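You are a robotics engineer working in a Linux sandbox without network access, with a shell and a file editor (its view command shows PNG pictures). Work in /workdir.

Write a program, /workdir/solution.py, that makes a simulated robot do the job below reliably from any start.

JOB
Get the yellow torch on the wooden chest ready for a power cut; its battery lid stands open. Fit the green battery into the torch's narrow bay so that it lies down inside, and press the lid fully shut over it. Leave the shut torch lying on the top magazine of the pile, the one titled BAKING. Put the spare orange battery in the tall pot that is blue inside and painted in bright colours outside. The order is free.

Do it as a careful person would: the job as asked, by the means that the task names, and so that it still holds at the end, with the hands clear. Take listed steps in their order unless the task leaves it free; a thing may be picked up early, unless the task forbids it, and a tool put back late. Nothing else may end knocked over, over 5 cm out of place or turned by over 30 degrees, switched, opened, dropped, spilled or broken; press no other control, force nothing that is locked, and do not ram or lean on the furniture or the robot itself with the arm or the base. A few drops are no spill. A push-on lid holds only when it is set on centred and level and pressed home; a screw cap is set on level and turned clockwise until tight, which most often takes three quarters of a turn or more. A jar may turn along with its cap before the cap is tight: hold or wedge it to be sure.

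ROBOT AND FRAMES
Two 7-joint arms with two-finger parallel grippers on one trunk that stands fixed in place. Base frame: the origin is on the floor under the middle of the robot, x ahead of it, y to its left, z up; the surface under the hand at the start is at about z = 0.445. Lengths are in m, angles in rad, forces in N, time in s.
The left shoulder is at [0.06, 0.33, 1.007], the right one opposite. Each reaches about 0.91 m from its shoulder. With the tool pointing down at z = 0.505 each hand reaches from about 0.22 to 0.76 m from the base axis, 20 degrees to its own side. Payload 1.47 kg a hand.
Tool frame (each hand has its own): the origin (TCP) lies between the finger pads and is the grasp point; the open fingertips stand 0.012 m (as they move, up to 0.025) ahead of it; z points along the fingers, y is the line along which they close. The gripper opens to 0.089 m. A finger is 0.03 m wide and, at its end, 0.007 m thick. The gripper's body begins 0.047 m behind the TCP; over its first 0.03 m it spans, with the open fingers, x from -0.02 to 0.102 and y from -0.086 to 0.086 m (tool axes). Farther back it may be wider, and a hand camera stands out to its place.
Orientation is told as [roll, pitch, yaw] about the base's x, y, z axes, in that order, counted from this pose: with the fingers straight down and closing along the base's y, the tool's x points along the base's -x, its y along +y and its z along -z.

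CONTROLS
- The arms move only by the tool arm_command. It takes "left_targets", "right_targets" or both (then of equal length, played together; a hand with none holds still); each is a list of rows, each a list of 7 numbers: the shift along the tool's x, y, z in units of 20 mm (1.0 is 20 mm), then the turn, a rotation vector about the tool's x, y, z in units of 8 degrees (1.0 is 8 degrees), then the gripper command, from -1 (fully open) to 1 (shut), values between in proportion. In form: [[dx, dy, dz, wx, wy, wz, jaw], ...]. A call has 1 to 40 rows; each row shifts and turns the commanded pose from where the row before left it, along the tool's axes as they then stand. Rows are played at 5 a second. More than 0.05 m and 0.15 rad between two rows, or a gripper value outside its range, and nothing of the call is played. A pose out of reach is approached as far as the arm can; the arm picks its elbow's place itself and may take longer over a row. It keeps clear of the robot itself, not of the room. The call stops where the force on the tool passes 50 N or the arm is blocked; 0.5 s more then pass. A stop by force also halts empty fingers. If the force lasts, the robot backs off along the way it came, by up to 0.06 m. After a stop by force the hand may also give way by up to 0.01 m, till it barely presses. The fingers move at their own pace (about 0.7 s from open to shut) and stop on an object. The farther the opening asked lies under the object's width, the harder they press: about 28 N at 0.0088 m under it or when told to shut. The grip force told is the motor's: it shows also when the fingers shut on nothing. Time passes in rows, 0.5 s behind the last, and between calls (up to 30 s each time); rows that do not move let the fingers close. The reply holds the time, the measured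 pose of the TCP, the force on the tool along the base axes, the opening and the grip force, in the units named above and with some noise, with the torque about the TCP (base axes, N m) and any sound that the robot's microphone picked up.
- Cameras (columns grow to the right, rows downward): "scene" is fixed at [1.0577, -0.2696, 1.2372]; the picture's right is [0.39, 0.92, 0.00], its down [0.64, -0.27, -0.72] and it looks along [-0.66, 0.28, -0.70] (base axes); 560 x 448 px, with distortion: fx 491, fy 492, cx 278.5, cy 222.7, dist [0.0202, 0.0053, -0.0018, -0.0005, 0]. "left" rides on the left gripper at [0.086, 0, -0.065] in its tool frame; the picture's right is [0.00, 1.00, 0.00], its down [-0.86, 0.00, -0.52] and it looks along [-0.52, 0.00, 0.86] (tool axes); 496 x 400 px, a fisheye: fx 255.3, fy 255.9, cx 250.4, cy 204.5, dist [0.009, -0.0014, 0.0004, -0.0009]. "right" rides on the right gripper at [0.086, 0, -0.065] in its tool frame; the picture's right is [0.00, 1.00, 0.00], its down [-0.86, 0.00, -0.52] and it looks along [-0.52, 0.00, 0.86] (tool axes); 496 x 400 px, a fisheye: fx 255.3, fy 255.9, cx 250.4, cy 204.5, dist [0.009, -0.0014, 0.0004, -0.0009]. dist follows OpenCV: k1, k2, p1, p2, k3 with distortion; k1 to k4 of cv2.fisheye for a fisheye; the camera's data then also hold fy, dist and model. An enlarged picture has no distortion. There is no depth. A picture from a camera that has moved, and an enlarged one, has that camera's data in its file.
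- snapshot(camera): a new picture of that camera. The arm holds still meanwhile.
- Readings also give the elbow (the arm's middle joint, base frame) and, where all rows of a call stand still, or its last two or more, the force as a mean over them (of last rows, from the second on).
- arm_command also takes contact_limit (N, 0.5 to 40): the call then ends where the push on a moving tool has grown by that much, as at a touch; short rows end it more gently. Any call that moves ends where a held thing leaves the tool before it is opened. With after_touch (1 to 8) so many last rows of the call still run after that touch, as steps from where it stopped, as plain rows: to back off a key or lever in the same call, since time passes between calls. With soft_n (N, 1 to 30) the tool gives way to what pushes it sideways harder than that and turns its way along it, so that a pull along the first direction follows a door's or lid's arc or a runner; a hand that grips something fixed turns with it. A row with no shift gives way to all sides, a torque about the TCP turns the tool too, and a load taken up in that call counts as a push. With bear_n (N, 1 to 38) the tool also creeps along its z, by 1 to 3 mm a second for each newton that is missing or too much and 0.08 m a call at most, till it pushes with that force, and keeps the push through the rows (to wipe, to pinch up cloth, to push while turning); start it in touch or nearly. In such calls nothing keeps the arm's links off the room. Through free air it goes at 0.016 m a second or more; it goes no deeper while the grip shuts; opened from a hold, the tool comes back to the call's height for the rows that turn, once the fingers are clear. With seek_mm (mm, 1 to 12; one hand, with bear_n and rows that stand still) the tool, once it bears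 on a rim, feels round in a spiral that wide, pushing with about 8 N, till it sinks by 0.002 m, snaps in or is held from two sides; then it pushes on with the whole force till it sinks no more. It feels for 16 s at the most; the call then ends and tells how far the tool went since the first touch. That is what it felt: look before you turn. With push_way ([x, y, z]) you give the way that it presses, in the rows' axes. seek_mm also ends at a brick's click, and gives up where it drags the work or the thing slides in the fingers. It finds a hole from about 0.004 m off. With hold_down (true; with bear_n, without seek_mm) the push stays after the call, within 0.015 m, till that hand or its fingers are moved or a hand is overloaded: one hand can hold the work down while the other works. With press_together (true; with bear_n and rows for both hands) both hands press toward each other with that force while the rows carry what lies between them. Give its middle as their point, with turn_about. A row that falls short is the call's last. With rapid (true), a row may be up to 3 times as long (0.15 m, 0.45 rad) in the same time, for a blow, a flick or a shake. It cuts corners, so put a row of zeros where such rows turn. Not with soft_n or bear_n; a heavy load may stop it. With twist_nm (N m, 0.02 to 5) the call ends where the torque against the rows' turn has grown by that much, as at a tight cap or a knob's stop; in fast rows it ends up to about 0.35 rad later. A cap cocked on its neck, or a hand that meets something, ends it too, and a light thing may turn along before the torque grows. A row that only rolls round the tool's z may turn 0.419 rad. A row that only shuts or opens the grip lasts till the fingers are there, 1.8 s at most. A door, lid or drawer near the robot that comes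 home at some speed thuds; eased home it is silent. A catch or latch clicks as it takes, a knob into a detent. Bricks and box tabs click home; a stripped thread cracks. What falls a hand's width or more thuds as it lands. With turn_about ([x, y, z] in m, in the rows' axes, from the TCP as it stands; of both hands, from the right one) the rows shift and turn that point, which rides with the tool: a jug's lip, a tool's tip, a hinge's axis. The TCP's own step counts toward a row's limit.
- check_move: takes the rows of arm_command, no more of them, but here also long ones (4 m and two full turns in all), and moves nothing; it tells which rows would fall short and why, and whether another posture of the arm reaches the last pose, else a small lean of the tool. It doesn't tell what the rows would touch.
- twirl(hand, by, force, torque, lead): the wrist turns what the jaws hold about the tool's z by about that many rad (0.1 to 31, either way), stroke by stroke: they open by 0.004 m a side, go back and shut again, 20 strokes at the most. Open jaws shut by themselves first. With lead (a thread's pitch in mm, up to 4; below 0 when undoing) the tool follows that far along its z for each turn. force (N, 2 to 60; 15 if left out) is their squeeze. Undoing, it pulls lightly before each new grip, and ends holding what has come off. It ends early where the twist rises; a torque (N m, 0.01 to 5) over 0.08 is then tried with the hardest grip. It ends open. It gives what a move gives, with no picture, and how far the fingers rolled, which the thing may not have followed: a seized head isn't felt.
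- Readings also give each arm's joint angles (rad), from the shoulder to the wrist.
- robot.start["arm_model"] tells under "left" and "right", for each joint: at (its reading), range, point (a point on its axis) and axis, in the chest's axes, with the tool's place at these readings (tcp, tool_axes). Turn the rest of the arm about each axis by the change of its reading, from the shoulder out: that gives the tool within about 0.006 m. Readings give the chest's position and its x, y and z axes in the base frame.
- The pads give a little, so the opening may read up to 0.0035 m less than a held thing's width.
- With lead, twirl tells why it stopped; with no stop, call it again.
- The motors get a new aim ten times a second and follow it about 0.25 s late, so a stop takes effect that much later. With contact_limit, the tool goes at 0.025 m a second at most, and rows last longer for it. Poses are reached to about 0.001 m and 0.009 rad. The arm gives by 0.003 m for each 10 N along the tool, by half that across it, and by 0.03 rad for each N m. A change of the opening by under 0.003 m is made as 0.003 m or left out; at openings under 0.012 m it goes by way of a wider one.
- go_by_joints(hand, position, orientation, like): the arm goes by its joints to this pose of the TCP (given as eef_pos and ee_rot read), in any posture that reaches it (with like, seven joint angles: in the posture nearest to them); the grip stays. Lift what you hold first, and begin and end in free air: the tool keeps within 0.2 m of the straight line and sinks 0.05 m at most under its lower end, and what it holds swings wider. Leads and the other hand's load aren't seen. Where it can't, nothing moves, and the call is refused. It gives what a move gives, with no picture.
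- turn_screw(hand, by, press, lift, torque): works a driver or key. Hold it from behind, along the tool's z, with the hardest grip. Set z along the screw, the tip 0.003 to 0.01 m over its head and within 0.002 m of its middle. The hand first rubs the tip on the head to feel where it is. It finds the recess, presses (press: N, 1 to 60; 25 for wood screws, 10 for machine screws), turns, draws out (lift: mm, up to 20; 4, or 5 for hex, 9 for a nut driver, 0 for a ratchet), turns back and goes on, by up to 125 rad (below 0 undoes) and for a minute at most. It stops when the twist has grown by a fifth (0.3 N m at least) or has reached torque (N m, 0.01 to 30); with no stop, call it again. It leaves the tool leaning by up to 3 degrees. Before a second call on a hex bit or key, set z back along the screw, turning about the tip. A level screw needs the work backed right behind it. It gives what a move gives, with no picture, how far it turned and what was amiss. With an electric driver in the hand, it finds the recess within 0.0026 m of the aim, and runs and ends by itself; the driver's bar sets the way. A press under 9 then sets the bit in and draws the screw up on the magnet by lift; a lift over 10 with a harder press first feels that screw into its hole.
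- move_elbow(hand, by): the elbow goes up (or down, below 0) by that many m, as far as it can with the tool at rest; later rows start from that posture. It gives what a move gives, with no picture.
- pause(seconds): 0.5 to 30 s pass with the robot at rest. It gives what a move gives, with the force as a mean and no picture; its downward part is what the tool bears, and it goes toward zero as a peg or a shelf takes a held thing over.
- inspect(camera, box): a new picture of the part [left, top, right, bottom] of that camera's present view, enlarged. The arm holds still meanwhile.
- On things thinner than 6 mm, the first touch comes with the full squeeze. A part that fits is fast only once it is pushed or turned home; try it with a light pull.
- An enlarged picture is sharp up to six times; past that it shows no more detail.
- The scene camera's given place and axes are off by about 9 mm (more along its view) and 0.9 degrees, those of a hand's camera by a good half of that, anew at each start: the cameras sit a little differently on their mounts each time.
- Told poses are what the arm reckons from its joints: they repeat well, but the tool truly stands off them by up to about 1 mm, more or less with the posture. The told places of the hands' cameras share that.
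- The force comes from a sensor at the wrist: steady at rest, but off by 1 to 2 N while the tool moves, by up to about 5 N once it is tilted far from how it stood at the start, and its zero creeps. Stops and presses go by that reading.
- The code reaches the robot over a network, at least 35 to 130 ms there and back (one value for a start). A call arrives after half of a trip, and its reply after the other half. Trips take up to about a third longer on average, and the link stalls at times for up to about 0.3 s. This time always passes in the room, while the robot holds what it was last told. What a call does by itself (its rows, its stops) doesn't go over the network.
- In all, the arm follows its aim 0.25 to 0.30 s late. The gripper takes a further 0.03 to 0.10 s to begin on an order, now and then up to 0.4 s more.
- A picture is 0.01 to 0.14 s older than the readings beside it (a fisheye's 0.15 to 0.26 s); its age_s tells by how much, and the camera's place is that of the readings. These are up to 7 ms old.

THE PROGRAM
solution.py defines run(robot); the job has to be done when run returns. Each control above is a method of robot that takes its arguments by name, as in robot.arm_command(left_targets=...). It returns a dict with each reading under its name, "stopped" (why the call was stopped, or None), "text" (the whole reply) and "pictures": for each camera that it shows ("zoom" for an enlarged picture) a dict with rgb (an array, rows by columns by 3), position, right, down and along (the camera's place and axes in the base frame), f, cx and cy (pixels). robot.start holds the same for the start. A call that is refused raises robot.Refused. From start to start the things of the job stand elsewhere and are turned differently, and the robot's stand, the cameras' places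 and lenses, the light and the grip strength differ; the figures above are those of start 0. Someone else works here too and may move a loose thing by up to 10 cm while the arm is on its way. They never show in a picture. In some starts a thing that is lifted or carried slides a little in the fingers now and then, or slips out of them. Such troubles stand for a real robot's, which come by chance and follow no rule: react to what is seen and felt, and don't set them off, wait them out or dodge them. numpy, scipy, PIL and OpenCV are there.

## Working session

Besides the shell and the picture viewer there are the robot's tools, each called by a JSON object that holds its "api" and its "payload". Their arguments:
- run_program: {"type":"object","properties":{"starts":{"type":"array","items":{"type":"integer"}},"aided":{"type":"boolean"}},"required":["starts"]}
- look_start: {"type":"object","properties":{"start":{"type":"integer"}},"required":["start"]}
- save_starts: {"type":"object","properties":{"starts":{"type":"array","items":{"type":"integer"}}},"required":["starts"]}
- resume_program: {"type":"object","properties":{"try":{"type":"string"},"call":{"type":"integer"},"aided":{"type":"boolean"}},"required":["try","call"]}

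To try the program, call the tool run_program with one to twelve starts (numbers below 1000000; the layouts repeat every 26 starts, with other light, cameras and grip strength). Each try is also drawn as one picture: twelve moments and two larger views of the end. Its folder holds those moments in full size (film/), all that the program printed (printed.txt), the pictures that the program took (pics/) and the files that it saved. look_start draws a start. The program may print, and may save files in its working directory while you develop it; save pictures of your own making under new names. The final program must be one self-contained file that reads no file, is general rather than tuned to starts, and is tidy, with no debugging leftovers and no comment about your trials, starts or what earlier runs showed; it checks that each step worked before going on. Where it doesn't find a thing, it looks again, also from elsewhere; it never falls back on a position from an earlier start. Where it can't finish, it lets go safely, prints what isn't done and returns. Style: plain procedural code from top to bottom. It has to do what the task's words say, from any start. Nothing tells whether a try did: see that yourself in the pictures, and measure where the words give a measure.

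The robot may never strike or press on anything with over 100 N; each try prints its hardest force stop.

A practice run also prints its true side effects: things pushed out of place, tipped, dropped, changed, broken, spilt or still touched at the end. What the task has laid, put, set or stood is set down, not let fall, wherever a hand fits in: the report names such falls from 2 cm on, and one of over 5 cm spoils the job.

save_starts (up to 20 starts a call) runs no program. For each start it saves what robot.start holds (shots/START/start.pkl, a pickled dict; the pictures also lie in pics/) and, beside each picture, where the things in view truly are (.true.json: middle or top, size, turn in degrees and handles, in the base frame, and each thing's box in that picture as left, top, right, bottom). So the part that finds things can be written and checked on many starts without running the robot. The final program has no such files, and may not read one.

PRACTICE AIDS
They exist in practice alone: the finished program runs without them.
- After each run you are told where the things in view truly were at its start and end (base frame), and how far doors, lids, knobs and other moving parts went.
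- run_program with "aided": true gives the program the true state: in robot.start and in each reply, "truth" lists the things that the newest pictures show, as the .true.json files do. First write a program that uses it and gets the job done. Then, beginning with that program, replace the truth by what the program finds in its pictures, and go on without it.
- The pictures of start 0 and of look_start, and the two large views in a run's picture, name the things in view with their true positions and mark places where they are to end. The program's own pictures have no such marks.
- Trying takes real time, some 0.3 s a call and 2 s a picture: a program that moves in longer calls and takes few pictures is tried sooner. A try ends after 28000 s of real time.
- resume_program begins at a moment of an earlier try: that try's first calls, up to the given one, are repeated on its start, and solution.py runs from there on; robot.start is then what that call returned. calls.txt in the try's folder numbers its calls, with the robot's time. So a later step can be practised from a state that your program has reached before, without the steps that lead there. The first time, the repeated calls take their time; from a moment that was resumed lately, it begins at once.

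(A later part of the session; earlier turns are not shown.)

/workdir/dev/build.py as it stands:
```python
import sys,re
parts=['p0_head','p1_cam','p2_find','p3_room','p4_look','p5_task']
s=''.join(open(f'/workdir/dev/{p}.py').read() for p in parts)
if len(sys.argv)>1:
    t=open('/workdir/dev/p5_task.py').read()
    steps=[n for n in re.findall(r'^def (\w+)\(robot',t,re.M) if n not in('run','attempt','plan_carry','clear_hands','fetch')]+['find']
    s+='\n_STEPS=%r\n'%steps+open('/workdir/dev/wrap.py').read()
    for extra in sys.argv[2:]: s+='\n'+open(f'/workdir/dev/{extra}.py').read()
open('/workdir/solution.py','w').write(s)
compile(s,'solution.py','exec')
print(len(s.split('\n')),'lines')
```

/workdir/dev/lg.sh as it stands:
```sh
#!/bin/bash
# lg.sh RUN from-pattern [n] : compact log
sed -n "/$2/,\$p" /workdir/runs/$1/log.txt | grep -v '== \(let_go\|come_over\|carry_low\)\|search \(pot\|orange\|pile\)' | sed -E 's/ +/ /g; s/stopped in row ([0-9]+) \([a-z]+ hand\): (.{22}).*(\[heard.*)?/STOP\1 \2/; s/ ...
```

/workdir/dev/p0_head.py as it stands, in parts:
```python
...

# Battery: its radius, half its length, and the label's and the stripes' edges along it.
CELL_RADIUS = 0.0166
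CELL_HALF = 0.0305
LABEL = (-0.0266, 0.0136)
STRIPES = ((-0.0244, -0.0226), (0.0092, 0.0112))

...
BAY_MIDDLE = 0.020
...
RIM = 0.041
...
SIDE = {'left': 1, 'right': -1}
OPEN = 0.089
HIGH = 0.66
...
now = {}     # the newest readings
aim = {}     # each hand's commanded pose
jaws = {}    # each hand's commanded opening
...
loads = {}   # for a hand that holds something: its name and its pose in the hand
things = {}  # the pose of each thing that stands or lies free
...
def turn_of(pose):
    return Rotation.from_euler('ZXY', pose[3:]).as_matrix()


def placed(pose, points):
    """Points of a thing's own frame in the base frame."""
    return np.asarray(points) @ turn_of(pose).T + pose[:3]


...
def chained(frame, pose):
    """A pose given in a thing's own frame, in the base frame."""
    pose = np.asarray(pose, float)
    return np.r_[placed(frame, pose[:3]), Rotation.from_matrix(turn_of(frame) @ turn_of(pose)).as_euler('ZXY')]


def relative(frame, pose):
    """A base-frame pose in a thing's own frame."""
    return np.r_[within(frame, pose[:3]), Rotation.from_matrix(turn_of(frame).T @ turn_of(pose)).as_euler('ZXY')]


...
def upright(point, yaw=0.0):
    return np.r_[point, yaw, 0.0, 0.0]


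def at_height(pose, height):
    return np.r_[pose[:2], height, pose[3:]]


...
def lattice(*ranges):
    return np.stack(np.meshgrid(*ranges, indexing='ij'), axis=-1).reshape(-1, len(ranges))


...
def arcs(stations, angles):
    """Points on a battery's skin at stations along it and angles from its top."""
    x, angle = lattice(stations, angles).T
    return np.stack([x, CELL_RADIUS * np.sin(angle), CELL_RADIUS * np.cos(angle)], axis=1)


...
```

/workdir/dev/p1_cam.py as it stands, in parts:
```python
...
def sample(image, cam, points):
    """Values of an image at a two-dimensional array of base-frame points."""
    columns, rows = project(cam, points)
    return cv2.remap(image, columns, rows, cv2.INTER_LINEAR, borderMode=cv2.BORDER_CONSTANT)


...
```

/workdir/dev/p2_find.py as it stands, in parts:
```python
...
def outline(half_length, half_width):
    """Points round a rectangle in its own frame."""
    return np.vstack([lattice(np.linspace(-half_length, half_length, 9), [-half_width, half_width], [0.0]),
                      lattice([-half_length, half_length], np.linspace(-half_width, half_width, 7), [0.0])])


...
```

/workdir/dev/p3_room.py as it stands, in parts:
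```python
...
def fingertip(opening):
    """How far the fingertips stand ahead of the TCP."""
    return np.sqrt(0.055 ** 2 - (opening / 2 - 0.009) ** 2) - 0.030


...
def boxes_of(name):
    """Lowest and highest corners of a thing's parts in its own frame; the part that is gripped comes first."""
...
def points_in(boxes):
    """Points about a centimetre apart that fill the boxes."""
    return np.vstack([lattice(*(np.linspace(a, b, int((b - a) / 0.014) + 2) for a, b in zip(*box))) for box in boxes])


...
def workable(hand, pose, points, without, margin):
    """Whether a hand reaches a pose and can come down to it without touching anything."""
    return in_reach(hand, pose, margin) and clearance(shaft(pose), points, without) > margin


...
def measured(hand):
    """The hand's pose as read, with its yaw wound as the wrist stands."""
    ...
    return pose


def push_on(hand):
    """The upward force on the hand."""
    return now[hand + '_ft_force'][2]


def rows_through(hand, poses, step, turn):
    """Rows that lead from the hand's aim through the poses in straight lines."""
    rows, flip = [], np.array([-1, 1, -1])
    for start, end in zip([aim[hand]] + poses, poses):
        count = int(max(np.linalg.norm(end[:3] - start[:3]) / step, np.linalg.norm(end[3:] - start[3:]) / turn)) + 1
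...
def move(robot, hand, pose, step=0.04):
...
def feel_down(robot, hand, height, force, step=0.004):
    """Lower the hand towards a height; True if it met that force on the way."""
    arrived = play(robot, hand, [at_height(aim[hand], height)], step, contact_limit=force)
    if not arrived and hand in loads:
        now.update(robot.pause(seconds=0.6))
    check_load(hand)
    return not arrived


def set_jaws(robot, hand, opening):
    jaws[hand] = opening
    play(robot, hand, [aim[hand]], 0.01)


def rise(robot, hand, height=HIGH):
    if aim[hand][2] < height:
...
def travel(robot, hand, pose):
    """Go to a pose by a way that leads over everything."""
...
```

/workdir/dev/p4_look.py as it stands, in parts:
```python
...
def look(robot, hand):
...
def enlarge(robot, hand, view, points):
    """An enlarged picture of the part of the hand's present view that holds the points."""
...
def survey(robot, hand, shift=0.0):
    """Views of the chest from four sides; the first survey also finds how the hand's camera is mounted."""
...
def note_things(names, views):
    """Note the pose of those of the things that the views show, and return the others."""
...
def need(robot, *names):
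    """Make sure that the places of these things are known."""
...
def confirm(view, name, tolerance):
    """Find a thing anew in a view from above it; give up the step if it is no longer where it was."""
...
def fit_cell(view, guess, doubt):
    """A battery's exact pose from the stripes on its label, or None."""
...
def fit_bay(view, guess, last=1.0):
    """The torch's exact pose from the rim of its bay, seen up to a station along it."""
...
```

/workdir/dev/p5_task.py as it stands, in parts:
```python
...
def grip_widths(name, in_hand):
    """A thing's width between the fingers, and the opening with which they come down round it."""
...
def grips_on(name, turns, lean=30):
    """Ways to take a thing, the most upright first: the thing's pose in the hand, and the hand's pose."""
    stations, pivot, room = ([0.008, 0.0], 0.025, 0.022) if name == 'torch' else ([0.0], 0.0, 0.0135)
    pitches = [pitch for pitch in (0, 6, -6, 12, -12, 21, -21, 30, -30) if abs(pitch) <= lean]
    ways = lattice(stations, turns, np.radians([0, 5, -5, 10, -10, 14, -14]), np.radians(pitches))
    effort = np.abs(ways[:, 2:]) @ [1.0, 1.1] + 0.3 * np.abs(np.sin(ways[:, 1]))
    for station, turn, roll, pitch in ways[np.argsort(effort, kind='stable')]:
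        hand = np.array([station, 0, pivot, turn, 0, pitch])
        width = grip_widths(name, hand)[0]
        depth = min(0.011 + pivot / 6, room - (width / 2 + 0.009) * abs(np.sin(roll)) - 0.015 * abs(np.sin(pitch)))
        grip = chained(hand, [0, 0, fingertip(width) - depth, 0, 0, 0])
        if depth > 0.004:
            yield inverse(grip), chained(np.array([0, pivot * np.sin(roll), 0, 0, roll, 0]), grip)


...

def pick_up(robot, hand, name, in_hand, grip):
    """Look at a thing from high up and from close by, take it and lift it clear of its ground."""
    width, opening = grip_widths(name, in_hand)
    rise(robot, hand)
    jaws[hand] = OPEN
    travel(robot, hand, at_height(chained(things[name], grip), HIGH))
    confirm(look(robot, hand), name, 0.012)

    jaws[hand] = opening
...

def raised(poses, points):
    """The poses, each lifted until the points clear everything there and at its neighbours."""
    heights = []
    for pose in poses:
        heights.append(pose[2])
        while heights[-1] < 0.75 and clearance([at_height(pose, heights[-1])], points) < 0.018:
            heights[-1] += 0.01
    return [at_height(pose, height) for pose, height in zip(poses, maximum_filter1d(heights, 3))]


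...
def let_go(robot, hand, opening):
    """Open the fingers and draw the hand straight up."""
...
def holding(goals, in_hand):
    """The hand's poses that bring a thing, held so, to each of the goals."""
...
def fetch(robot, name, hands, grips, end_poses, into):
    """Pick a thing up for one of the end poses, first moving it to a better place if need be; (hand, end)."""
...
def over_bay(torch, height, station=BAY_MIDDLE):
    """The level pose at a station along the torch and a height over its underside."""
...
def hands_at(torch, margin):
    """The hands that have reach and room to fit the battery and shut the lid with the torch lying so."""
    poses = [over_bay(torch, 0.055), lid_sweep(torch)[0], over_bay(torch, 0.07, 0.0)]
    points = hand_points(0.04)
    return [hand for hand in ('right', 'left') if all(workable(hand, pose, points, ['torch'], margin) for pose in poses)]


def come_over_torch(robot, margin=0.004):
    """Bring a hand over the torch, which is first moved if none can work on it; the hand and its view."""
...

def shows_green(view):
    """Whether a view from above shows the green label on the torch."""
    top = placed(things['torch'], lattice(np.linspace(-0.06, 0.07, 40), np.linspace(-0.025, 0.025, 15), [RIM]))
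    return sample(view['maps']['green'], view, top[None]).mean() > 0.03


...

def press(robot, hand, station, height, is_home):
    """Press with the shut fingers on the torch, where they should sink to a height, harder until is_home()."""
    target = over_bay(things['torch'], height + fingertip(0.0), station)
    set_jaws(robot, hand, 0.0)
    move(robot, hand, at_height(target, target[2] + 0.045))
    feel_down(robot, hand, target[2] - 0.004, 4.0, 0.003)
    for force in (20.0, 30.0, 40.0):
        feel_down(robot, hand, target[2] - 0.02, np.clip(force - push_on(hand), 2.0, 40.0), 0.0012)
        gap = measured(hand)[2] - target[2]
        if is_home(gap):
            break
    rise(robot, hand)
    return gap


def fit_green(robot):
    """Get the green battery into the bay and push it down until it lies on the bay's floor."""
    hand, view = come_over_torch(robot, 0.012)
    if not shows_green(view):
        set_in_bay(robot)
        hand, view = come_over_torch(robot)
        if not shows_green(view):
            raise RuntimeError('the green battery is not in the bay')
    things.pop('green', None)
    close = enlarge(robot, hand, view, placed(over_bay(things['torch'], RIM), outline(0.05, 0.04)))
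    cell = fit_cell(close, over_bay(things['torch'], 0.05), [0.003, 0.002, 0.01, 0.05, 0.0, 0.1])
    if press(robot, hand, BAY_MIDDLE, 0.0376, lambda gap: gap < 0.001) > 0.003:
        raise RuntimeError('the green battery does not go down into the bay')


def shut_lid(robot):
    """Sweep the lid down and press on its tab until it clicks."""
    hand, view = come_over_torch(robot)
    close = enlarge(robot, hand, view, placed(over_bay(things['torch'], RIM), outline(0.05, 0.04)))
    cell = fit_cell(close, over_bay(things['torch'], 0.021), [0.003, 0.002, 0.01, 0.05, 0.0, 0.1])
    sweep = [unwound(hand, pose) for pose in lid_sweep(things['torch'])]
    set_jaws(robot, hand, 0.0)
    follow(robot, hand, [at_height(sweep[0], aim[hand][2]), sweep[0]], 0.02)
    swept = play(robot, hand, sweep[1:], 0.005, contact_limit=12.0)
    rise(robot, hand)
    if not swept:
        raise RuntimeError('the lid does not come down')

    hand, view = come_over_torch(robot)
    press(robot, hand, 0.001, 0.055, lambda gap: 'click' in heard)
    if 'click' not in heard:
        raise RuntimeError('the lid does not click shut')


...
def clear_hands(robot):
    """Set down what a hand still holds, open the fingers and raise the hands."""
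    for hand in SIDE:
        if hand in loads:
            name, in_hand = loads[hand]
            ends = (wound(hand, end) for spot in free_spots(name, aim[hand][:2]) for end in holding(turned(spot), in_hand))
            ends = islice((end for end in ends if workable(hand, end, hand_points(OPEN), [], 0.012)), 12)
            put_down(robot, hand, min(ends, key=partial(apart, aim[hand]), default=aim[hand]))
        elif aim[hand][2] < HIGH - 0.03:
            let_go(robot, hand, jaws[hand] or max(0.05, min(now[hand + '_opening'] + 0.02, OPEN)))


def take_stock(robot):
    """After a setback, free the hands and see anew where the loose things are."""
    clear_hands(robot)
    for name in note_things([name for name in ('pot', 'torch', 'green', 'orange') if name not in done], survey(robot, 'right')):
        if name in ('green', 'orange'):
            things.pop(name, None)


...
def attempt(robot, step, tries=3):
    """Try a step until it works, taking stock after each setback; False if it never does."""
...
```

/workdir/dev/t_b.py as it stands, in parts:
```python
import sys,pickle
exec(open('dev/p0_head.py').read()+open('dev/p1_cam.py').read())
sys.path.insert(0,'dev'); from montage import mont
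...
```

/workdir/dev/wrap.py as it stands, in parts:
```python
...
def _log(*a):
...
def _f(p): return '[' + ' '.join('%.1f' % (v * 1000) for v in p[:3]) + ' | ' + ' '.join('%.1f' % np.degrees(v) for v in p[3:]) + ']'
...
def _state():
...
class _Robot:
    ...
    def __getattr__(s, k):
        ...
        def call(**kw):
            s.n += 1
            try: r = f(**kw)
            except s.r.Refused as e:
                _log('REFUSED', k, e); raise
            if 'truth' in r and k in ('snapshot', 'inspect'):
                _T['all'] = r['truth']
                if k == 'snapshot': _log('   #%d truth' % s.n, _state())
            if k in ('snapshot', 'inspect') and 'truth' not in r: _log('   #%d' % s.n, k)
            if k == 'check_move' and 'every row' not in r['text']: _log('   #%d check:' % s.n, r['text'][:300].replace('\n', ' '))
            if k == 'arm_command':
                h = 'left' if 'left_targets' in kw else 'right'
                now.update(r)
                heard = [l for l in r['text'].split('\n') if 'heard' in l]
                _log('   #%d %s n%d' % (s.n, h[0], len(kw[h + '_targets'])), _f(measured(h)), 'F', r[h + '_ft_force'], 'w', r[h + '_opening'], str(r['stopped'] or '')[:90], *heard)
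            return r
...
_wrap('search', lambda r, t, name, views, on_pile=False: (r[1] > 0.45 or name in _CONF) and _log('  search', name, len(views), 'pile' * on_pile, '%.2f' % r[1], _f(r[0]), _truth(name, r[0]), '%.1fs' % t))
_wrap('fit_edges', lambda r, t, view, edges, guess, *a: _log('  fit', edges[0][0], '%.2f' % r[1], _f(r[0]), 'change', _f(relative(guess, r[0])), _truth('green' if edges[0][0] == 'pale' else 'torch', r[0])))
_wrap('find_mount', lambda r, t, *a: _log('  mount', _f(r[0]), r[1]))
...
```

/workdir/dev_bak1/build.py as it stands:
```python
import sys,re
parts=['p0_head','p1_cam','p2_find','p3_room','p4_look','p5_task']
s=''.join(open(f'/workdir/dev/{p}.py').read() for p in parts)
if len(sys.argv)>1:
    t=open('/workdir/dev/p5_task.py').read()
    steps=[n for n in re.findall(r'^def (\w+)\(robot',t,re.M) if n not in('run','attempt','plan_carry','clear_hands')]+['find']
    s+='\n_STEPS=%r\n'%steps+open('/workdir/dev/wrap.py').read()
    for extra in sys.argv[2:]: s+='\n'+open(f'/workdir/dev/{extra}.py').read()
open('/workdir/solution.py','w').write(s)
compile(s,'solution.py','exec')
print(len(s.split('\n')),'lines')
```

```bash
cd /workdir && python - <<'E'
def sub(f,a,b,n=1):
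    s=open(f).read(); assert a in s,(f,a); open(f,'w').write(s.replace(a,b,n))
sub('dev/p0_head.py',"""# Battery: its radius, half its length, and the label's and the stripes' edges along it.
CELL_RADIUS = 0.0166
CELL_HALF = 0.0305
LABEL = (-0.0266, 0.0136)
""","""# Battery: its radius, half its length, the label's radius, and the edges of the label's two stripes along it.
CELL_RADIUS = 0.0166
CELL_HALF = 0.0305
LABEL_RADIUS = 0.0170
""")
sub('dev/p0_head.py',"np.stack([x, CELL_RADIUS * np.sin(angle), CELL_RADIUS * np.cos(angle)]","np.stack([x, LABEL_RADIUS * np.sin(angle), LABEL_RADIUS * np.cos(angle)]")
sub('dev/p3_room.py','''def push_on(hand):
    """The upward force on the hand."""
    return now[hand + '_ft_force'][2]
''','''def push_on(hand):
    """The upward force on the hand."""
    return now[hand + '_ft_force'][2]


def tipping(hand, frame):
    """The torque on the hand that a push up at a point ahead of it, along a thing's own x, would give."""
    return -np.dot(now[hand + '_ft_torque'], turn_of(frame)[:, 1])
''')
P='dev/p5_task.py'
sub(P,"""    stations, pivot, room = ([0.008, 0.0], 0.025, 0.022) if name == 'torch' else ([0.0], 0.0, 0.0135)
""","""    middle, shifts, pivot, room = (0.008, [0.0], 0.025, 0.022) if name == 'torch' else (0.0, [0.0, 0.009, -0.009], 0.0, 0.0135)
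""")
sub(P,"ways = lattice(stations, turns,","ways = lattice(shifts, turns,")
sub(P,"0.3 * np.abs(np.sin(ways[:, 1]))","0.3 * np.abs(np.sin(ways[:, 1])) + 30 * np.abs(ways[:, 0])")
sub(P,"for station, turn, roll, pitch in ways","for shift, turn, roll, pitch in ways")
sub(P,"hand = np.array([station, 0, pivot, turn, 0, pitch])","hand = np.array([middle, 0, pivot, turn, 0, pitch])")
sub(P,"""        depth = min(0.011 + pivot / 6, room - (width / 2 + 0.009) * abs(np.sin(roll)) - 0.015 * abs(np.sin(pitch)))
        grip = chained(hand, [0, 0, fingertip(width) - depth, 0, 0, 0])
""","""        corner = (width / 2 + 0.009) * abs(np.sin(roll)) + 0.015 * abs(np.sin(pitch)) + shift * np.sin(pitch)
        depth = min(0.011 + pivot / 6, room - corner)
        grip = chained(hand, [shift, 0, fingertip(width) - depth, 0, 0, 0])
""")
s=open(P).read()
a=s.index('def pick_up'); b=s.index('def raised')
s=s[:a]+'''def grasp(robot, hand, name, in_hand, pose):
    """Come down round a thing from just above, shut the fingers on it and lift it clear of its ground."""
    width = grip_widths(name, in_hand)[0]
    if feel_down(robot, hand, pose[2], 5.0) and aim[hand][2] > pose[2] + 0.003:
        raise RuntimeError(f'the fingers met something beside the {name}')
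    set_jaws(robot, hand, 0.0)
    if abs(now[hand + '_opening'] - width) > 0.004:
        raise RuntimeError(f'the fingers did not close on the {name}')
    things.pop(name, None)
    loads[hand] = (name, in_hand)
    move(robot, hand, at_height(pose, pose[2] + 0.025), 0.008)


def pick_up(robot, hand, name, in_hand, grip):
    """Look at a thing from high up and from close by, and take it."""
    rise(robot, hand)
    jaws[hand] = OPEN
    travel(robot, hand, at_height(chained(things[name], grip), HIGH))
    confirm(look(robot, hand), name, 0.012)

    jaws[hand] = grip_widths(name, in_hand)[1]
    pose = chained(things[name], grip)
    move(robot, hand, at_height(pose, pose[2] + (0.085 if name == 'torch' else 0.06)))
    view = look(robot, hand)
    confirm(view, name, 0.008)
    if name != 'torch':
        close = enlarge(robot, hand, view, placed(things[name], outline(0.042, 0.03)))
        exact = fit_cell(close, things[name], [0.004, 0.004, 0.0005, 0.1, 0.0, 0.0])
        if exact is None:
            raise RuntimeError(f'cannot make out the label of the {name} battery')
        things[name] = at_height(exact, things[name][2])

    pose = chained(things[name], grip)
    move(robot, hand, at_height(pose, aim[hand][2] - 0.015))
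    grasp(robot, hand, name, in_hand, pose)


'''+s[b:]
a=s.index('def shows_green'); b=s.index('def press')
s=s[:a]+'''def green_on_torch(robot, hand, view):
    """The green battery's pose in the torch's frame, from a view from above; None if it is not on the torch."""
    close = enlarge(robot, hand, view, placed(over_bay(things['torch'], RIM, 0.01), outline(0.06, 0.045)))
    top = placed(things['torch'], lattice(np.linspace(-0.05, 0.07, 49), np.linspace(-0.025, 0.025, 21), [RIM + 0.015]))
    green = sample(close['maps']['green'], close, top[None])[0]
    if green.mean() < 0.03:
        things['torch'] = at_height(fit_bay(close, things['torch']), things['torch'][2])
        return None
    label = np.average(top, axis=0, weights=green) - [0, 0, 0.01]
    for turn, pitch in lattice(np.radians(sorted(range(-180, 180, 15), key=abs)), np.radians([0, 30, -30])):
        guess = chained(np.r_[label, things['torch'][3] + turn, 0, pitch], [-np.mean(STRIPES), 0, 0, 0, 0, 0])
        cell = fit_cell(close, guess, [0.004, 0.004, 0.012, 0.1, 0.0, 0.2])
        if cell is not None:
            return relative(things['torch'], cell)
    raise RuntimeError('cannot make out how the green battery lies on the torch')


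def lies_true(cell):
    """Whether a battery with this pose in the torch's frame lies along the bay and level in its mouth or deeper."""
    off = np.abs(placed(cell, [[CELL_HALF, 0, 0], [-CELL_HALF, 0, 0]]) - [BAY_MIDDLE, 0, cell[2]]).max(axis=0)
    return (off < [CELL_HALF + 0.006, 0.006, 0.004]).all()


def lift_off_torch(robot, hand, cell):
    """Take the battery, lying askew with this pose in the torch's frame, by its upper end and lay it on the chest."""
    axis = turn_of(cell)[:, 0]
    heading = np.arctan2(axis[1], axis[0])
    point = placed(cell, [np.clip(-0.05 * np.sin(cell[5]), -0.02, 0.02), 0, 0])
    pose = upright(point, (heading + np.pi / 4) % (np.pi / 2) - np.pi / 4)
    width, jaws[hand] = grip_widths('green', relative(pose, cell))
    pose[2] = max(point[2] - 0.011, RIM + 0.001) + fingertip(width)
    in_hand, pose = relative(pose, cell), chained(things['torch'], pose)
    move(robot, hand, at_height(pose, pose[2] + 0.06))
    grasp(robot, hand, 'green', in_hand, pose)
    move(robot, hand, at_height(pose, pose[2] + 0.05), 0.008)
    clear_hands(robot)


def set_in_bay(robot):
    """Set the green battery, plus end to the hinge, into the mouth of the bay."""
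    need(robot, 'green')
    mouth = RIM + CELL_RADIUS
    hand, end = fetch(robot, 'green', hands_at(things['torch'], 0.004), grips_on('green', [0.0], 12),
                      lambda in_hand: holding([over_bay(things['torch'], mouth - 0.005)], in_hand), 'torch')
    torch = things['torch']
    for go, height, last in ((carry_low, mouth + 0.09, 0.03), (move, mouth + 0.025, 0.002)):
        go(robot, hand, *holding([over_bay(torch, height)], loads[hand][1]))
        view = look(robot, hand)
        cell = chained(measured(hand), loads[hand][1])
        both = [placed(cell, points_in(boxes_of('green'))), placed(over_bay(torch, RIM, 0.0), outline(0.02, 0.03))]
        close = enlarge(robot, hand, view, np.vstack(both))
        torch = fit_bay(close, torch, last)
        cell = fit_cell(close, cell, [0.004, 0.001, 0.003, 0.01, 0.0, 0.08])
        if cell is None:
            raise RuntimeError('the green battery has shifted in the fingers')
        loads[hand] = ('green', relative(measured(hand), cell))
    things['torch'] = at_height(torch, things['torch'][2])

    station = BAY_MIDDLE + globals().get('_OFF', 0)
    for _ in range(4):
        above, inside = holding([over_bay(torch, mouth + step, station) for step in (0.004, -0.006)], loads[hand][1])
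        settle(robot, hand, above)
        force, torque = push_on(hand), tipping(hand, torch)
        feel_down(robot, hand, max(inside[2], torch[2] + RIM + fingertip(2 * CELL_RADIUS)), 15.0, 0.002)
        lever = (tipping(hand, torch) - torque) / max(push_on(hand) - force, 3.0) - loads[hand][1][0]
        _log('lever', station, lever, push_on(hand) - force, now[hand + '_ft_torque'])
        if abs(lever) < 0.016:
            return let_go(robot, hand, 0.042)
        move(robot, hand, at_height(aim[hand], above[2]))
        station -= 0.0025 * np.sign(lever)
    raise RuntimeError('an end of the green battery keeps landing on the rim of the bay')


'''+s[b:]
a=s.index('def fit_green'); b=s.index('def shut_lid')
s=s[:a]+'''def fit_green(robot):
    """Get the green battery into the bay and push it down until it lies on the bay's floor."""
    hand, view = come_over_torch(robot, 0.012)
    cell = green_on_torch(robot, hand, view)
    if cell is None:
        set_in_bay(robot)
        hand, view = come_over_torch(robot)
        cell = green_on_torch(robot, hand, view)
    if cell is None:
        raise RuntimeError('the green battery is not in the bay')
    if not lies_true(cell):
        lift_off_torch(robot, hand, cell)
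        raise RuntimeError('the green battery lay askew on the torch')
    if press(robot, hand, BAY_MIDDLE, 0.0376, lambda gap: gap < 0.001) > 0.003:
        raise RuntimeError('the green battery does not go down into the bay')


'''+s[b:]
s=s.replace("""    close = enlarge(robot, hand, view, placed(over_bay(things['torch'], RIM), outline(0.05, 0.04)))
    cell = fit_cell(close, over_bay(things['torch'], 0.021), [0.003, 0.002, 0.01, 0.05, 0.0, 0.1])
""","")
s=s.replace("workable(hand, pose, points, ['torch'], margin)","workable(hand, pose, points, ['torch', 'green'], margin)")
s=s.replace("""    for name in note_things([name for name in ('pot', 'torch', 'green', 'orange') if name not in done], survey(robot, 'right')):
        if name in ('green', 'orange'):
            things.pop(name, None)""","""    for name in note_things([name for name in things if name != 'pile'], survey(robot, 'right')):
        if name in ('green', 'orange'):
            del things[name]""")
s=s.replace("tries=3","tries=8")
open(P,'w').write(s)
sub('dev/wrap.py',"str(r['stopped'] or '')[:90]","str(r['stopped'] or '')[:300 if 'passed its' in str(r['stopped']) else 90]")
sub('dev/wrap.py',"lambda r, t, view, edges, guess, *a: _log(","lambda r, t, view, edges, guess, *a: r[1] > .6 and _log(")
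E
cat > dev/x_off.py <<'E'
# experiment: insertion with deliberate offsets, then drops over the bay
def _exp(robot):
    global _OFF, settle
    for state in (mounts, loads, things, done, heard): state.clear()
    now.update(robot.start)
    for hand in SIDE: aim[hand], jaws[hand] = measured(hand), OPEN
    attempt(robot, survey_chest)
    real = settle
    def drop(up, du, dv):
        def f(robot, hand, pose):
            move(robot, hand, chained(pose, [du, dv, up, 0, 0, 0]))
            loads.pop(hand); set_jaws(robot, hand, 0.045); now.update(robot.pause(seconds=1.0)); rise(robot, hand)
            raise RuntimeError('dropped')
        return f
    for case in [0.0, 0.005, -0.005, (0.085, 0, 0), (0.02, 0.002, 0.002), (0.085, 0.006, 0.006), (0.085, -0.01, 0.02), (0.085, -0.01, -0.003)]:
        _log('CASE', case)
        _OFF, settle = (case, real) if isinstance(case, float) else (0, drop(*case))
        try:
            hand, view = come_over_torch(robot, 0.012)
            cell = green_on_torch(robot, hand, view)
            if cell is not None: lift_off_torch(robot, hand, cell); hand, view = come_over_torch(robot)
            try: set_in_bay(robot)
            except RuntimeError as e:
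                _log('FAIL1', e); clear_hands(robot)
            hand, view = come_over_torch(robot)
            cell = green_on_torch(robot, hand, view)
            _log('RESULT', case, cell is not None and (_f(cell), lies_true(cell)), _state())
            if cell is not None: lift_off_torch(robot, hand, cell)
        except RuntimeError as e:
            _log('FAIL2', e)
            attempt(robot, take_stock, 1)
_run = _exp
E
python dev/build.py dev x_off
```

```text
1358 lines
```

{"api": "run_program", "payload": {"starts": [3,4,7], "aided": true}}

```text
start 3: the program ran to its end; ended at 257 s after 190 calls; force stops 0; side effects: torch lid is still touched; picture: runs/015_start3/film.png
truly, at the start (base frame, m): rechargeable battery middle [0.551, -0.036, 0.461], turned 98.0 degrees; battery bay of the torch top [0.48, 0.115, 0.45], turned 80.0 degrees; battery lid of the torch middle [0.432, 0.123, 0.532], turned to 100.0 degrees (shut 0.0, open 100.0); torch middle [0.5, 0.111, 0.473], turned 80.0 degrees; magazine middle [0.535, 0.364, 0.479], turned 91.0 degrees; rechargeable battery middle [0.584, -0.165, 0.461], turned -167.0 degrees; painted pot middle [0.457, -0.181, 0.52], turned 4.0 degrees; torch switch middle [0.538, 0.105, 0.51], turned to -0.0 degrees (shut 0.0, open 50.0); magazine middle [0.535, 0.359, 0.471], turned 98.0 degrees; magazine middle [0.535, 0.357, 0.464], turned 90.0 degrees; magazine middle [0.535, 0.364, 0.456], turned 96.0 degrees; magazine middle [0.535, 0.36, 0.449], turned 94.0 degrees; chest lid middle [0.59, 0.24, 0.428], turned to -0.0 degrees (shut 0.0, open 98.0)
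truly, at the end (base frame, m): rechargeable battery middle [0.451, 0.019, 0.498], turned 62.0 degrees; battery bay of the torch top [0.451, 0.017, 0.451], turned 62.0 degrees; battery lid of the torch middle [0.421, 0.036, 0.533], turned to 80.5 degrees (shut 0.0, open 100.0); torch middle [0.468, 0.009, 0.475], turned 62.0 degrees; magazine middle [0.535, 0.364, 0.479], turned 91.0 degrees; rechargeable battery middle [0.584, -0.165, 0.461], turned -167.0 degrees; painted pot middle [0.457, -0.181, 0.52], turned 4.0 degrees; torch switch middle [0.503, -0.008, 0.512], turned to -0.0 degrees (shut 0.0, open 50.0); chest lid middle [0.59, 0.24, 0.428], turned to -0.0 degrees (shut 0.0, open 98.0); magazine middle [0.535, 0.357, 0.464], turned 90.0 degrees; magazine middle [0.535, 0.359, 0.471], turned 98.0 degrees; magazine middle [0.535, 0.36, 0.449], turned 94.0 degrees; magazine middle [0.535, 0.364, 0.456], turned 96.0 degrees; tv remote power key middle [0.432, 0.62, 0.466], slid to -0.0 (shut 0.0, open 0.002); tv remote channel up key middle [0.468, 0.62, 0.466], slid to -0.0 (shut 0.0, open 0.002); tv remote mute key middle [0.502, 0.62, 0.466], slid to -0.0 (shut 0.0, open 0.002)
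truly, parts that move: battery lid of the torch turns from 0 (shut) to 100 (open) degrees: 100 at the start, 80.5 to 100 on the way, 80.5 at the end; torch switch turns from 0 (shut) to 50 (open) degrees: -0 at the start, -0 to -0 on the way, -0 at the end; chest lid turns from 0 (shut) to 98 (open) degrees: -0 at the start, -0 to -0 on the way, -0 at the end; tv remote power key slides from 0 (shut) to 2 (open) mm: -0 at the start, -0 to -0 on the way, -0 at the end; tv remote channel up key slides from 0 (shut) to 2 (open) mm: -0 at the start, -0 to -0 on the way, -0 at the end; tv remote mute key slides from 0 (shut) to 2 (open) mm: -0 at the start, -0 to -0 on the way, -0 at the end
take_stock: the right hand fell short
take_stock: the right hand fell short
take_stock: nothing to set the green on
take_stock: nothing to set the green on
take_stock: the right hand fell short
take_stock: the right hand fell short

start 4: the program ran to its end; ended at 457 s after 331 calls; force stops 0; side effects: torch was dropped, not set down; picture: runs/015_start4/film.png
truly, at the start (base frame, m): rechargeable battery middle [0.582, -0.124, 0.461], turned -91.0 degrees; battery bay of the torch top [0.488, 0.015, 0.45], turned 139.0 degrees; battery lid of the torch middle [0.456, -0.022, 0.532], turned to 100.0 degrees (shut 0.0, open 100.0); torch middle [0.501, 0.03, 0.473], turned 139.0 degrees; magazine middle [0.524, 0.294, 0.479], turned 91.0 degrees; rechargeable battery middle [0.551, -0.204, 0.461], turned -31.0 degrees; painted pot middle [0.304, 0.046, 0.52], turned -88.0 degrees; magazine middle [0.524, 0.289, 0.471], turned 98.0 degrees; magazine middle [0.524, 0.287, 0.464], turned 90.0 degrees; magazine middle [0.524, 0.294, 0.456], turned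 96.0 degrees; magazine middle [0.524, 0.29, 0.449], turned 94.0 degrees; torch switch middle [0.526, 0.06, 0.51], turned to -0.0 degrees (shut 0.0, open 50.0); chest lid middle [0.49, 0.24, 0.428], turned to -0.0 degrees (shut 0.0, open 98.0)
truly, at the end (base frame, m): rechargeable battery middle [0.54, -0.078, 0.488], turned 180.0 degrees; battery bay of the torch top [0.539, -0.078, 0.45], turned -179.0 degrees; battery lid of the torch middle [0.54, -0.127, 0.532], turned to 100.0 degrees (shut 0.0, open 100.0); torch middle [0.539, -0.058, 0.473], turned -179.0 degrees; magazine middle [0.524, 0.294, 0.479], turned 91.0 degrees; rechargeable battery middle [0.551, -0.204, 0.461], turned -31.0 degrees; painted pot middle [0.304, 0.046, 0.52], turned -88.0 degrees; torch switch middle [0.539, -0.019, 0.51], turned to -0.0 degrees (shut 0.0, open 50.0); tv remote power key middle [0.421, 0.55, 0.466], slid to -0.0 (shut 0.0, open 0.002); tv remote channel up key middle [0.457, 0.55, 0.466], slid to -0.0 (shut 0.0, open 0.002); tv remote mute key middle [0.491, 0.55, 0.466], slid to -0.0 (shut 0.0, open 0.002); tv remote middle [0.509, 0.55, 0.455], turned 90.0 degrees; disc player remote play key middle [0.441, 0.64, 0.466], slid to -0.0 (shut 0.0, open 0.002); disc player remote stop key middle [0.477, 0.64, 0.466], slid to -0.0 (shut 0.0, open 0.002); magazine middle [0.524, 0.289, 0.471], turned 98.0 degrees; magazine middle [0.524, 0.287, 0.464], turned 90.0 degrees
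truly, parts that move: battery lid of the torch turns from 0 (shut) to 100 (open) degrees: 100 at the start, 99.9 to 100 on the way, 100 at the end; torch switch turns from 0 (shut) to 50 (open) degrees: -0 at the start, -0 to -0 on the way, -0 at the end; chest lid turns from 0 (shut) to 98 (open) degrees: -0 at the start, -0 to -0 on the way, -0 at the end; tv remote channel up key slides from 0 (shut) to 2 (open) mm: -0 at the start, -0 to -0 on the way, -0 at the end; tv remote mute key slides from 0 (shut) to 2 (open) mm: -0 at the start, -0 to -0 on the way, -0 at the end; tv remote power key slides from 0 (shut) to 2 (open) mm: -0 at the start, -0 to -0 on the way, -0 at the end; disc player remote play key slides from 0 (shut) to 2 (open) mm: -0 at the start, -0 to -0 on the way, -0 at the end; disc player remote stop key slides from 0 (shut) to 2 (open) mm: -0 at the start, -0 to -0 on the way, -0 at the end
take_stock: the right hand fell short

start 7: the program ran to its end; ended at 461 s after 363 calls; force stops 0; side effects: none; picture: runs/015_start7/film.png
truly, at the start (base frame, m): rechargeable battery middle [0.607, -0.115, 0.461], turned 67.0 degrees; battery bay of the torch top [0.439, 0.034, 0.45], turned 15.0 degrees; battery lid of the torch middle [0.426, 0.081, 0.532], turned to 100.0 degrees (shut 0.0, open 100.0); torch middle [0.444, 0.015, 0.473], turned 15.0 degrees; magazine middle [0.535, 0.305, 0.479], turned 91.0 degrees; rechargeable battery middle [0.452, -0.292, 0.461], turned 158.0 degrees; painted pot middle [0.633, -0.236, 0.52], turned -112.0 degrees; magazine middle [0.535, 0.3, 0.471], turned 98.0 degrees; magazine middle [0.535, 0.298, 0.464], turned 90.0 degrees; torch switch middle [0.454, -0.023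, 0.51], turned to -0.0 degrees (shut 0.0, open 50.0); magazine middle [0.535, 0.305, 0.456], turned 96.0 degrees; magazine middle [0.535, 0.301, 0.449], turned 94.0 degrees
truly, at the end (base frame, m): rechargeable battery middle [0.413, -0.034, 0.473], turned -3.0 degrees; battery bay of the torch top [0.411, -0.034, 0.45], turned -5.0 degrees; battery lid of the torch middle [0.416, 0.015, 0.532], turned to 100.0 degrees (shut 0.0, open 100.0); torch middle [0.409, -0.054, 0.473], turned -5.0 degrees; magazine middle [0.535, 0.305, 0.479], turned 91.0 degrees; rechargeable battery middle [0.452, -0.292, 0.461], turned 158.0 degrees; painted pot middle [0.633, -0.236, 0.52], turned -112.0 degrees; torch switch middle [0.406, -0.092, 0.51], turned to -0.0 degrees (shut 0.0, open 50.0); tv remote power key middle [0.432, 0.561, 0.466], slid to -0.0 (shut 0.0, open 0.002); tv remote channel up key middle [0.468, 0.561, 0.466], slid to -0.0 (shut 0.0, open 0.002); tv remote mute key middle [0.502, 0.561, 0.466], slid to -0.0 (shut 0.0, open 0.002); tv remote middle [0.52, 0.561, 0.455], turned 90.0 degrees; disc player remote play key middle [0.452, 0.651, 0.466], slid to -0.0 (shut 0.0, open 0.002); magazine middle [0.535, 0.3, 0.471], turned 98.0 degrees; disc player remote stop key middle [0.488, 0.651, 0.466], slid to -0.0 (shut 0.0, open 0.002); magazine middle [0.535, 0.298, 0.464], turned 90.0 degrees
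truly, parts that move: battery lid of the torch turns from 0 (shut) to 100 (open) degrees: 100 at the start, 99.2 to 100 on the way, 100 at the end; torch switch turns from 0 (shut) to 50 (open) degrees: -0 at the start, -0 to -0 on the way, -0 at the end; chest lid turns from 0 (shut) to 98 (open) degrees: -0 at the start, -0 to -0 on the way, -0 at the end; tv remote channel up key slides from 0 (shut) to 2 (open) mm: -0 at the start, -0 to -0 on the way, -0 at the end; tv remote power key slides from 0 (shut) to 2 (open) mm: -0 at the start, -0 to -0 on the way, -0 at the end; tv remote mute key slides from 0 (shut) to 2 (open) mm: -0 at the start, -0 to -0 on the way, -0 at the end; disc player remote play key slides from 0 (shut) to 2 (open) mm: -0 at the start, -0 to -0 on the way, -0 at the end; disc player remote stop key slides from 0 (shut) to 2 (open) mm: -0 at the start, -0 to -0 on the way, -0 at the end
```

```bash
cd /workdir && for s in 3 4 7; do echo S$s; grep 'CASE\|lever\|RESULT\|FAIL\|fit light 1' runs/015_start$s/log.txt | sed -E 's/ +/ /g; s/ p\[[^ ]* [^ ]* [^ ]*//; s/, / /g; s/([0-9]\.[0-9]{4})[0-9]+/\1/g; s/\[.*change.*err/err/' | cut -c1-190 | head -24; done; dev/lg.sh 015_start3 'RESULT' 22
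```

```text
S3
 45.5 CASE 0.0
 72.7 fit light 1.00 err(2.5 0.1 0.2 | 0.5) tilt 0
 78.8 lever 0.02 0.0079 4.9 [0.01 0.01 0.01]
 85.8 RESULT 0.0 ('[22.0 0.2 52.8 | -0.8 -0.0 -0.8]' np.True_) r[0.48 0.115 0.5]/80.0/0 lid 100.0 t[0.5 0.111 0.473]/80.0/0 r[0.584 -0.165 0.461]/-167.0/0
 99.8 FAIL2 the right hand fell short
 101.3 CASE 0.005
 104.4 FAIL2 the right hand fell short
 135.3 CASE -0.005
 153.6 FAIL2 the right hand fell short
 155.2 CASE (0.085 0 0)
 158.5 FAIL2 the right hand fell short
 166.5 CASE (0.02 0.002 0.002)
 171.1 FAIL2 the torch has moved
 178.6 CASE (0.085 0.006 0.006)
 207.1 FAIL2 the torch has moved
 228.4 CASE (0.085 -0.01 0.02)
 247.6 FAIL2 the right hand fell short
 249.2 CASE (0.085 -0.01 -0.003)
 252.6 FAIL2 the right hand fell short
S4
 46.3 CASE 0.0
 89.5 lever 0.02 -0.0141 6.8999 [0.06 0.02 0.01]
 96.8 RESULT 0.0 ('[21.9 0.5 53.7 | -0.7 0.0 -0.5]' np.True_) r[0.487 0.015 0.5]/139.0/11 lid 100.0 t[0.501 0.03 0.473]/139.0/0 r[0.551 -0.204 0.461]/-31.0/0
 110.5 FAIL2 the right hand fell short
 112.0 CASE 0.005
 115.0 FAIL2 the right hand fell short
 147.9 CASE -0.005
 179.6 FAIL2 the torch has moved
 198.0 CASE (0.085 0 0)
 230.8 FAIL2 the torch has moved
 249.3 CASE (0.02 0.002 0.002)
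 282.1 FAIL2 the torch has moved
 300.0 CASE (0.085 0.006 0.006)
 335.8 FAIL2 the torch has moved
 353.4 CASE (0.085 -0.01 0.02)
 387.2 FAIL2 the torch is not where it was
 405.5 CASE (0.085 -0.01 -0.003)
 438.1 FAIL2 the torch has moved
S7
 45.2 CASE 0.0
 75.7 fit light 1.00 err(-0.0 1.8 -0.9 | -0.1) tilt 0
 78.6 lever 0.02 0.0014 10.0 [0.02 0.1 0.0]
 86.3 RESULT 0.0 ('[21.7 1.4 54.0 | -0.3 0.0 -0.8]' np.True_) r[0.44 0.034 0.501]/15.0/1 lid 100.0 t[0.445 0.015 0.473]/15.0/0 r[0.452 -0.292 0.461]/158.0/0
 109.0 CASE 0.005
 133.0 fit light 1.00 err(0.8 1.8 -0.5 | -0.1) tilt 0
 139.2 lever 0.025 0.0297 8.6 [0.25 0.02 0.05]
 142.5 lever 0.0225 0.0254 8.8 [0.18 0.08 0.08]
 145.9 lever 0.0200 -0.0171 4.1 [-0.02 -0.04 0.0]
 149.4 lever 0.0225 -0.0061 3.9 [-0.03 -0.02 0.0]
 156.1 RESULT 0.005 ('[21.4 0.6 51.3 | 1.8 0.0 -2.6]' np.True_) r[0.44 0.04 0.498]/15.0/2 lid 100.0 t[0.444 0.021 0.473]/14.0/0 r[0.452 -0.292 0.461]/158.0/0
 178.5 CASE -0.005
 181.9 fit light 1.00 err(0.5 1.1 -1.2 | -0.5) tilt 0
 199.7 fit light 1.00 err(0.4 1.2 -0.3 | -0.5) tilt 0
 206.6 lever 0.015 -0.0261 8.1 [-0.24 0.03 -0.07]
 211.5 lever 0.0174 -0.0060 3.9 [-0.02 0.0 0.01]
 218.2 RESULT -0.005 ('[22.9 -0.5 51.5 | -0.3 0.0 1.8]' np.True_) r[0.439 0.042 0.498]/14.0/3 lid 100.0 t[0.442 0.022 0.473]/14.0/0 r[0.452 -0.292 0.461]/158.0/0
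 241.7 CASE (0.085 0 0)
 264.4 fit light 1.00 err(1.0 1.9 -0.2 | -0.0) tilt 0
 271.6 FAIL1 dropped
 274.4 RESULT (0.085 0 0) ('[22.5 0.6 40.6 | 2.4 0.0 -2.0]' np.True_) r[0.436 0.042 0.487]/16.0/5 lid 99.2 t[0.441 0.023 0.473]/14.0/0 r[0.452 -0.292 0.461]/158.0/0
 294.9 CASE (0.02 0.002 0.002)
 298.9 FAIL2 the torch has moved
 321.4 CASE (0.085 0.006 0.006)
 85.8 RESULT 0.0 ('[22.0 0.2 52.8 | -0.8 -0.0 -0.8]' np.True_) r[0.48 0.115 0.5]/80.0/0 lid 100.0 t[0.5 0.111 0.473]/80.0/0 r[0.584 -0.165 0.461]/-167.0/0
 85.8 == lift_off_torch right
 87.6 #75 r n3 [476.2 114.3 571.9 | -189.7 0.0 0.0] F [-0.2 -0.4 -0.3] w 0.05 
 87.6 == grasp right green
 91.4 #76 r n16 [476.1 115.3 512.4 | -189.6 -0.1 0.0] F [-0.1 0.0 0.3] w 0.05 
 93.1 #77 r n1 [476.0 115.2 512.3 | -189.6 -0.1 0.1] F [-0.1 0.1 0.2] w 0.0328 
 94.5 #78 r n4 [476.1 114.8 537.1 | -189.7 -0.1 0.0] F [-0.3 -0.1 -2.5] w 0.0328 
 95.8 #79 r n4 [476.0 114.5 561.9 | -189.7 -0.1 0.0] F [-0.2 0.0 -2.7] w 0.0328 
 95.8 == put_down right
 99.8 #81 r n15 [485.7 4.7 511.4 | -239.8 -0.6 0.5] F [0.6 -1.0 17.0] w 0.0328 
 99.8 !! carry_low the right hand fell short
 99.8 !! put_down the right hand fell short
 99.8 !! lift_off_torch the right hand fell short
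 99.8 FAIL2 the right hand fell short
 99.8 == take_stock
 99.8 == put_down right
 101.3 #83 r n4 [485.8 4.7 511.2 | -239.8 -0.4 0.6] F [-0.2 -3.0 37.2] w 0.0328 
 101.3 !! carry_low the right hand fell short
 101.3 !! put_down the right hand fell short
 101.3 !! take_stock the right hand fell short
 101.3 CASE 0.005
 104.4 #85 r n12 [453.9 111.3 634.9 | -189.3 1.1 -0.2] F [0.0 -0.5 0.3] w 0.0888 
```

```bash
cd /workdir && python - <<'E'
def sub(f,a,b,n=1):
    s=open(f).read(); assert a in s,(f,a); open(f,'w').write(s.replace(a,b,n))
P='dev/p5_task.py'
sub(P,"""max(push_on(hand) - force, 3.0) - loads[hand][1][0]""","""max(push_on(hand) - force, 7.0) - loads[hand][1][0]""")
sub(P,"if abs(lever) < 0.016:","if abs(lever) < globals().get('_LEV', 0.019):")
sub(P,"""    grasp(robot, hand, 'green', in_hand, pose)
    move(robot, hand, at_height(pose, pose[2] + 0.05), 0.008)
""","""    now.update(robot.pause(seconds=0.6))
    empty = push_on(hand)
    grasp(robot, hand, 'green', in_hand, pose)
    now.update(robot.pause(seconds=0.6))
    _log('weight', empty - push_on(hand))
    if empty - push_on(hand) > 1.85:
        feel_down(robot, hand, pose[2], 6.0, 0.002)
        let_go(robot, hand, grip_widths('green', in_hand)[1])
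        raise RuntimeError('the torch comes up with the battery')
    move(robot, hand, at_height(pose, pose[2] + 0.05), 0.008)
""")
sub(P,"""        if hand in loads:
            name, in_hand = loads[hand]
            ends = (wound""","""        if hand in loads and push_on(hand) < 5.0:
            name, in_hand = loads[hand]
            ends = (wound""")
E
cat > dev/x_off.py <<'E'
# experiment: insertion with deliberate offsets, then drops over the bay
def _exp(robot):
    global _OFF, _LEV, settle
    for state in (mounts, loads, things, done, heard): state.clear()
    now.update(robot.start)
    for hand in SIDE: aim[hand], jaws[hand] = measured(hand), OPEN
    rng = np.random.default_rng(int(abs(aim['right'][0]) * 1e4))
    attempt(robot, survey_chest)
    real = settle; _LEV = 1
    def drop(up, du, dv):
        def f(robot, hand, pose):
            move(robot, hand, chained(pose, [du, dv, up, 0, 0, 0]))
            loads.pop(hand); set_jaws(robot, hand, 0.045); now.update(robot.pause(seconds=1.0)); rise(robot, hand)
            raise RuntimeError('dropped')
        return f
    cases = [0.006, -0.006] + [(float(rng.choice([0.085, 0.03])), *np.round(rng.normal(0, [0.012, 0.012]), 3).tolist()) for _ in range(5)]
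    for case in cases:
        _log('CASE', case)
        _OFF, settle = (case, real) if isinstance(case, float) else (0, drop(*case))
        try:
            hand, view = come_over_torch(robot, 0.012)
            try: set_in_bay(robot)
            except RuntimeError as e:
                _log('FAIL1', e); clear_hands(robot)
            hand, view = come_over_torch(robot)
            cell = green_on_torch(robot, hand, view)
            _log('RESULT', cell is not None and (_f(cell), lies_true(cell)), _state())
            if cell is not None and lies_true(cell):
                _log('RESULT gap', press(robot, hand, BAY_MIDDLE, 0.0376, lambda gap: gap < 0.001)); return
            if cell is not None: lift_off_torch(robot, hand, cell)
        except RuntimeError as e:
            _log('FAIL2', e)
            if 'comes up' in str(e) or 'how the green' in str(e): return
            attempt(robot, take_stock, 1)
_run = _exp
E
python dev/build.py dev x_off
```

```text
1369 lines
```

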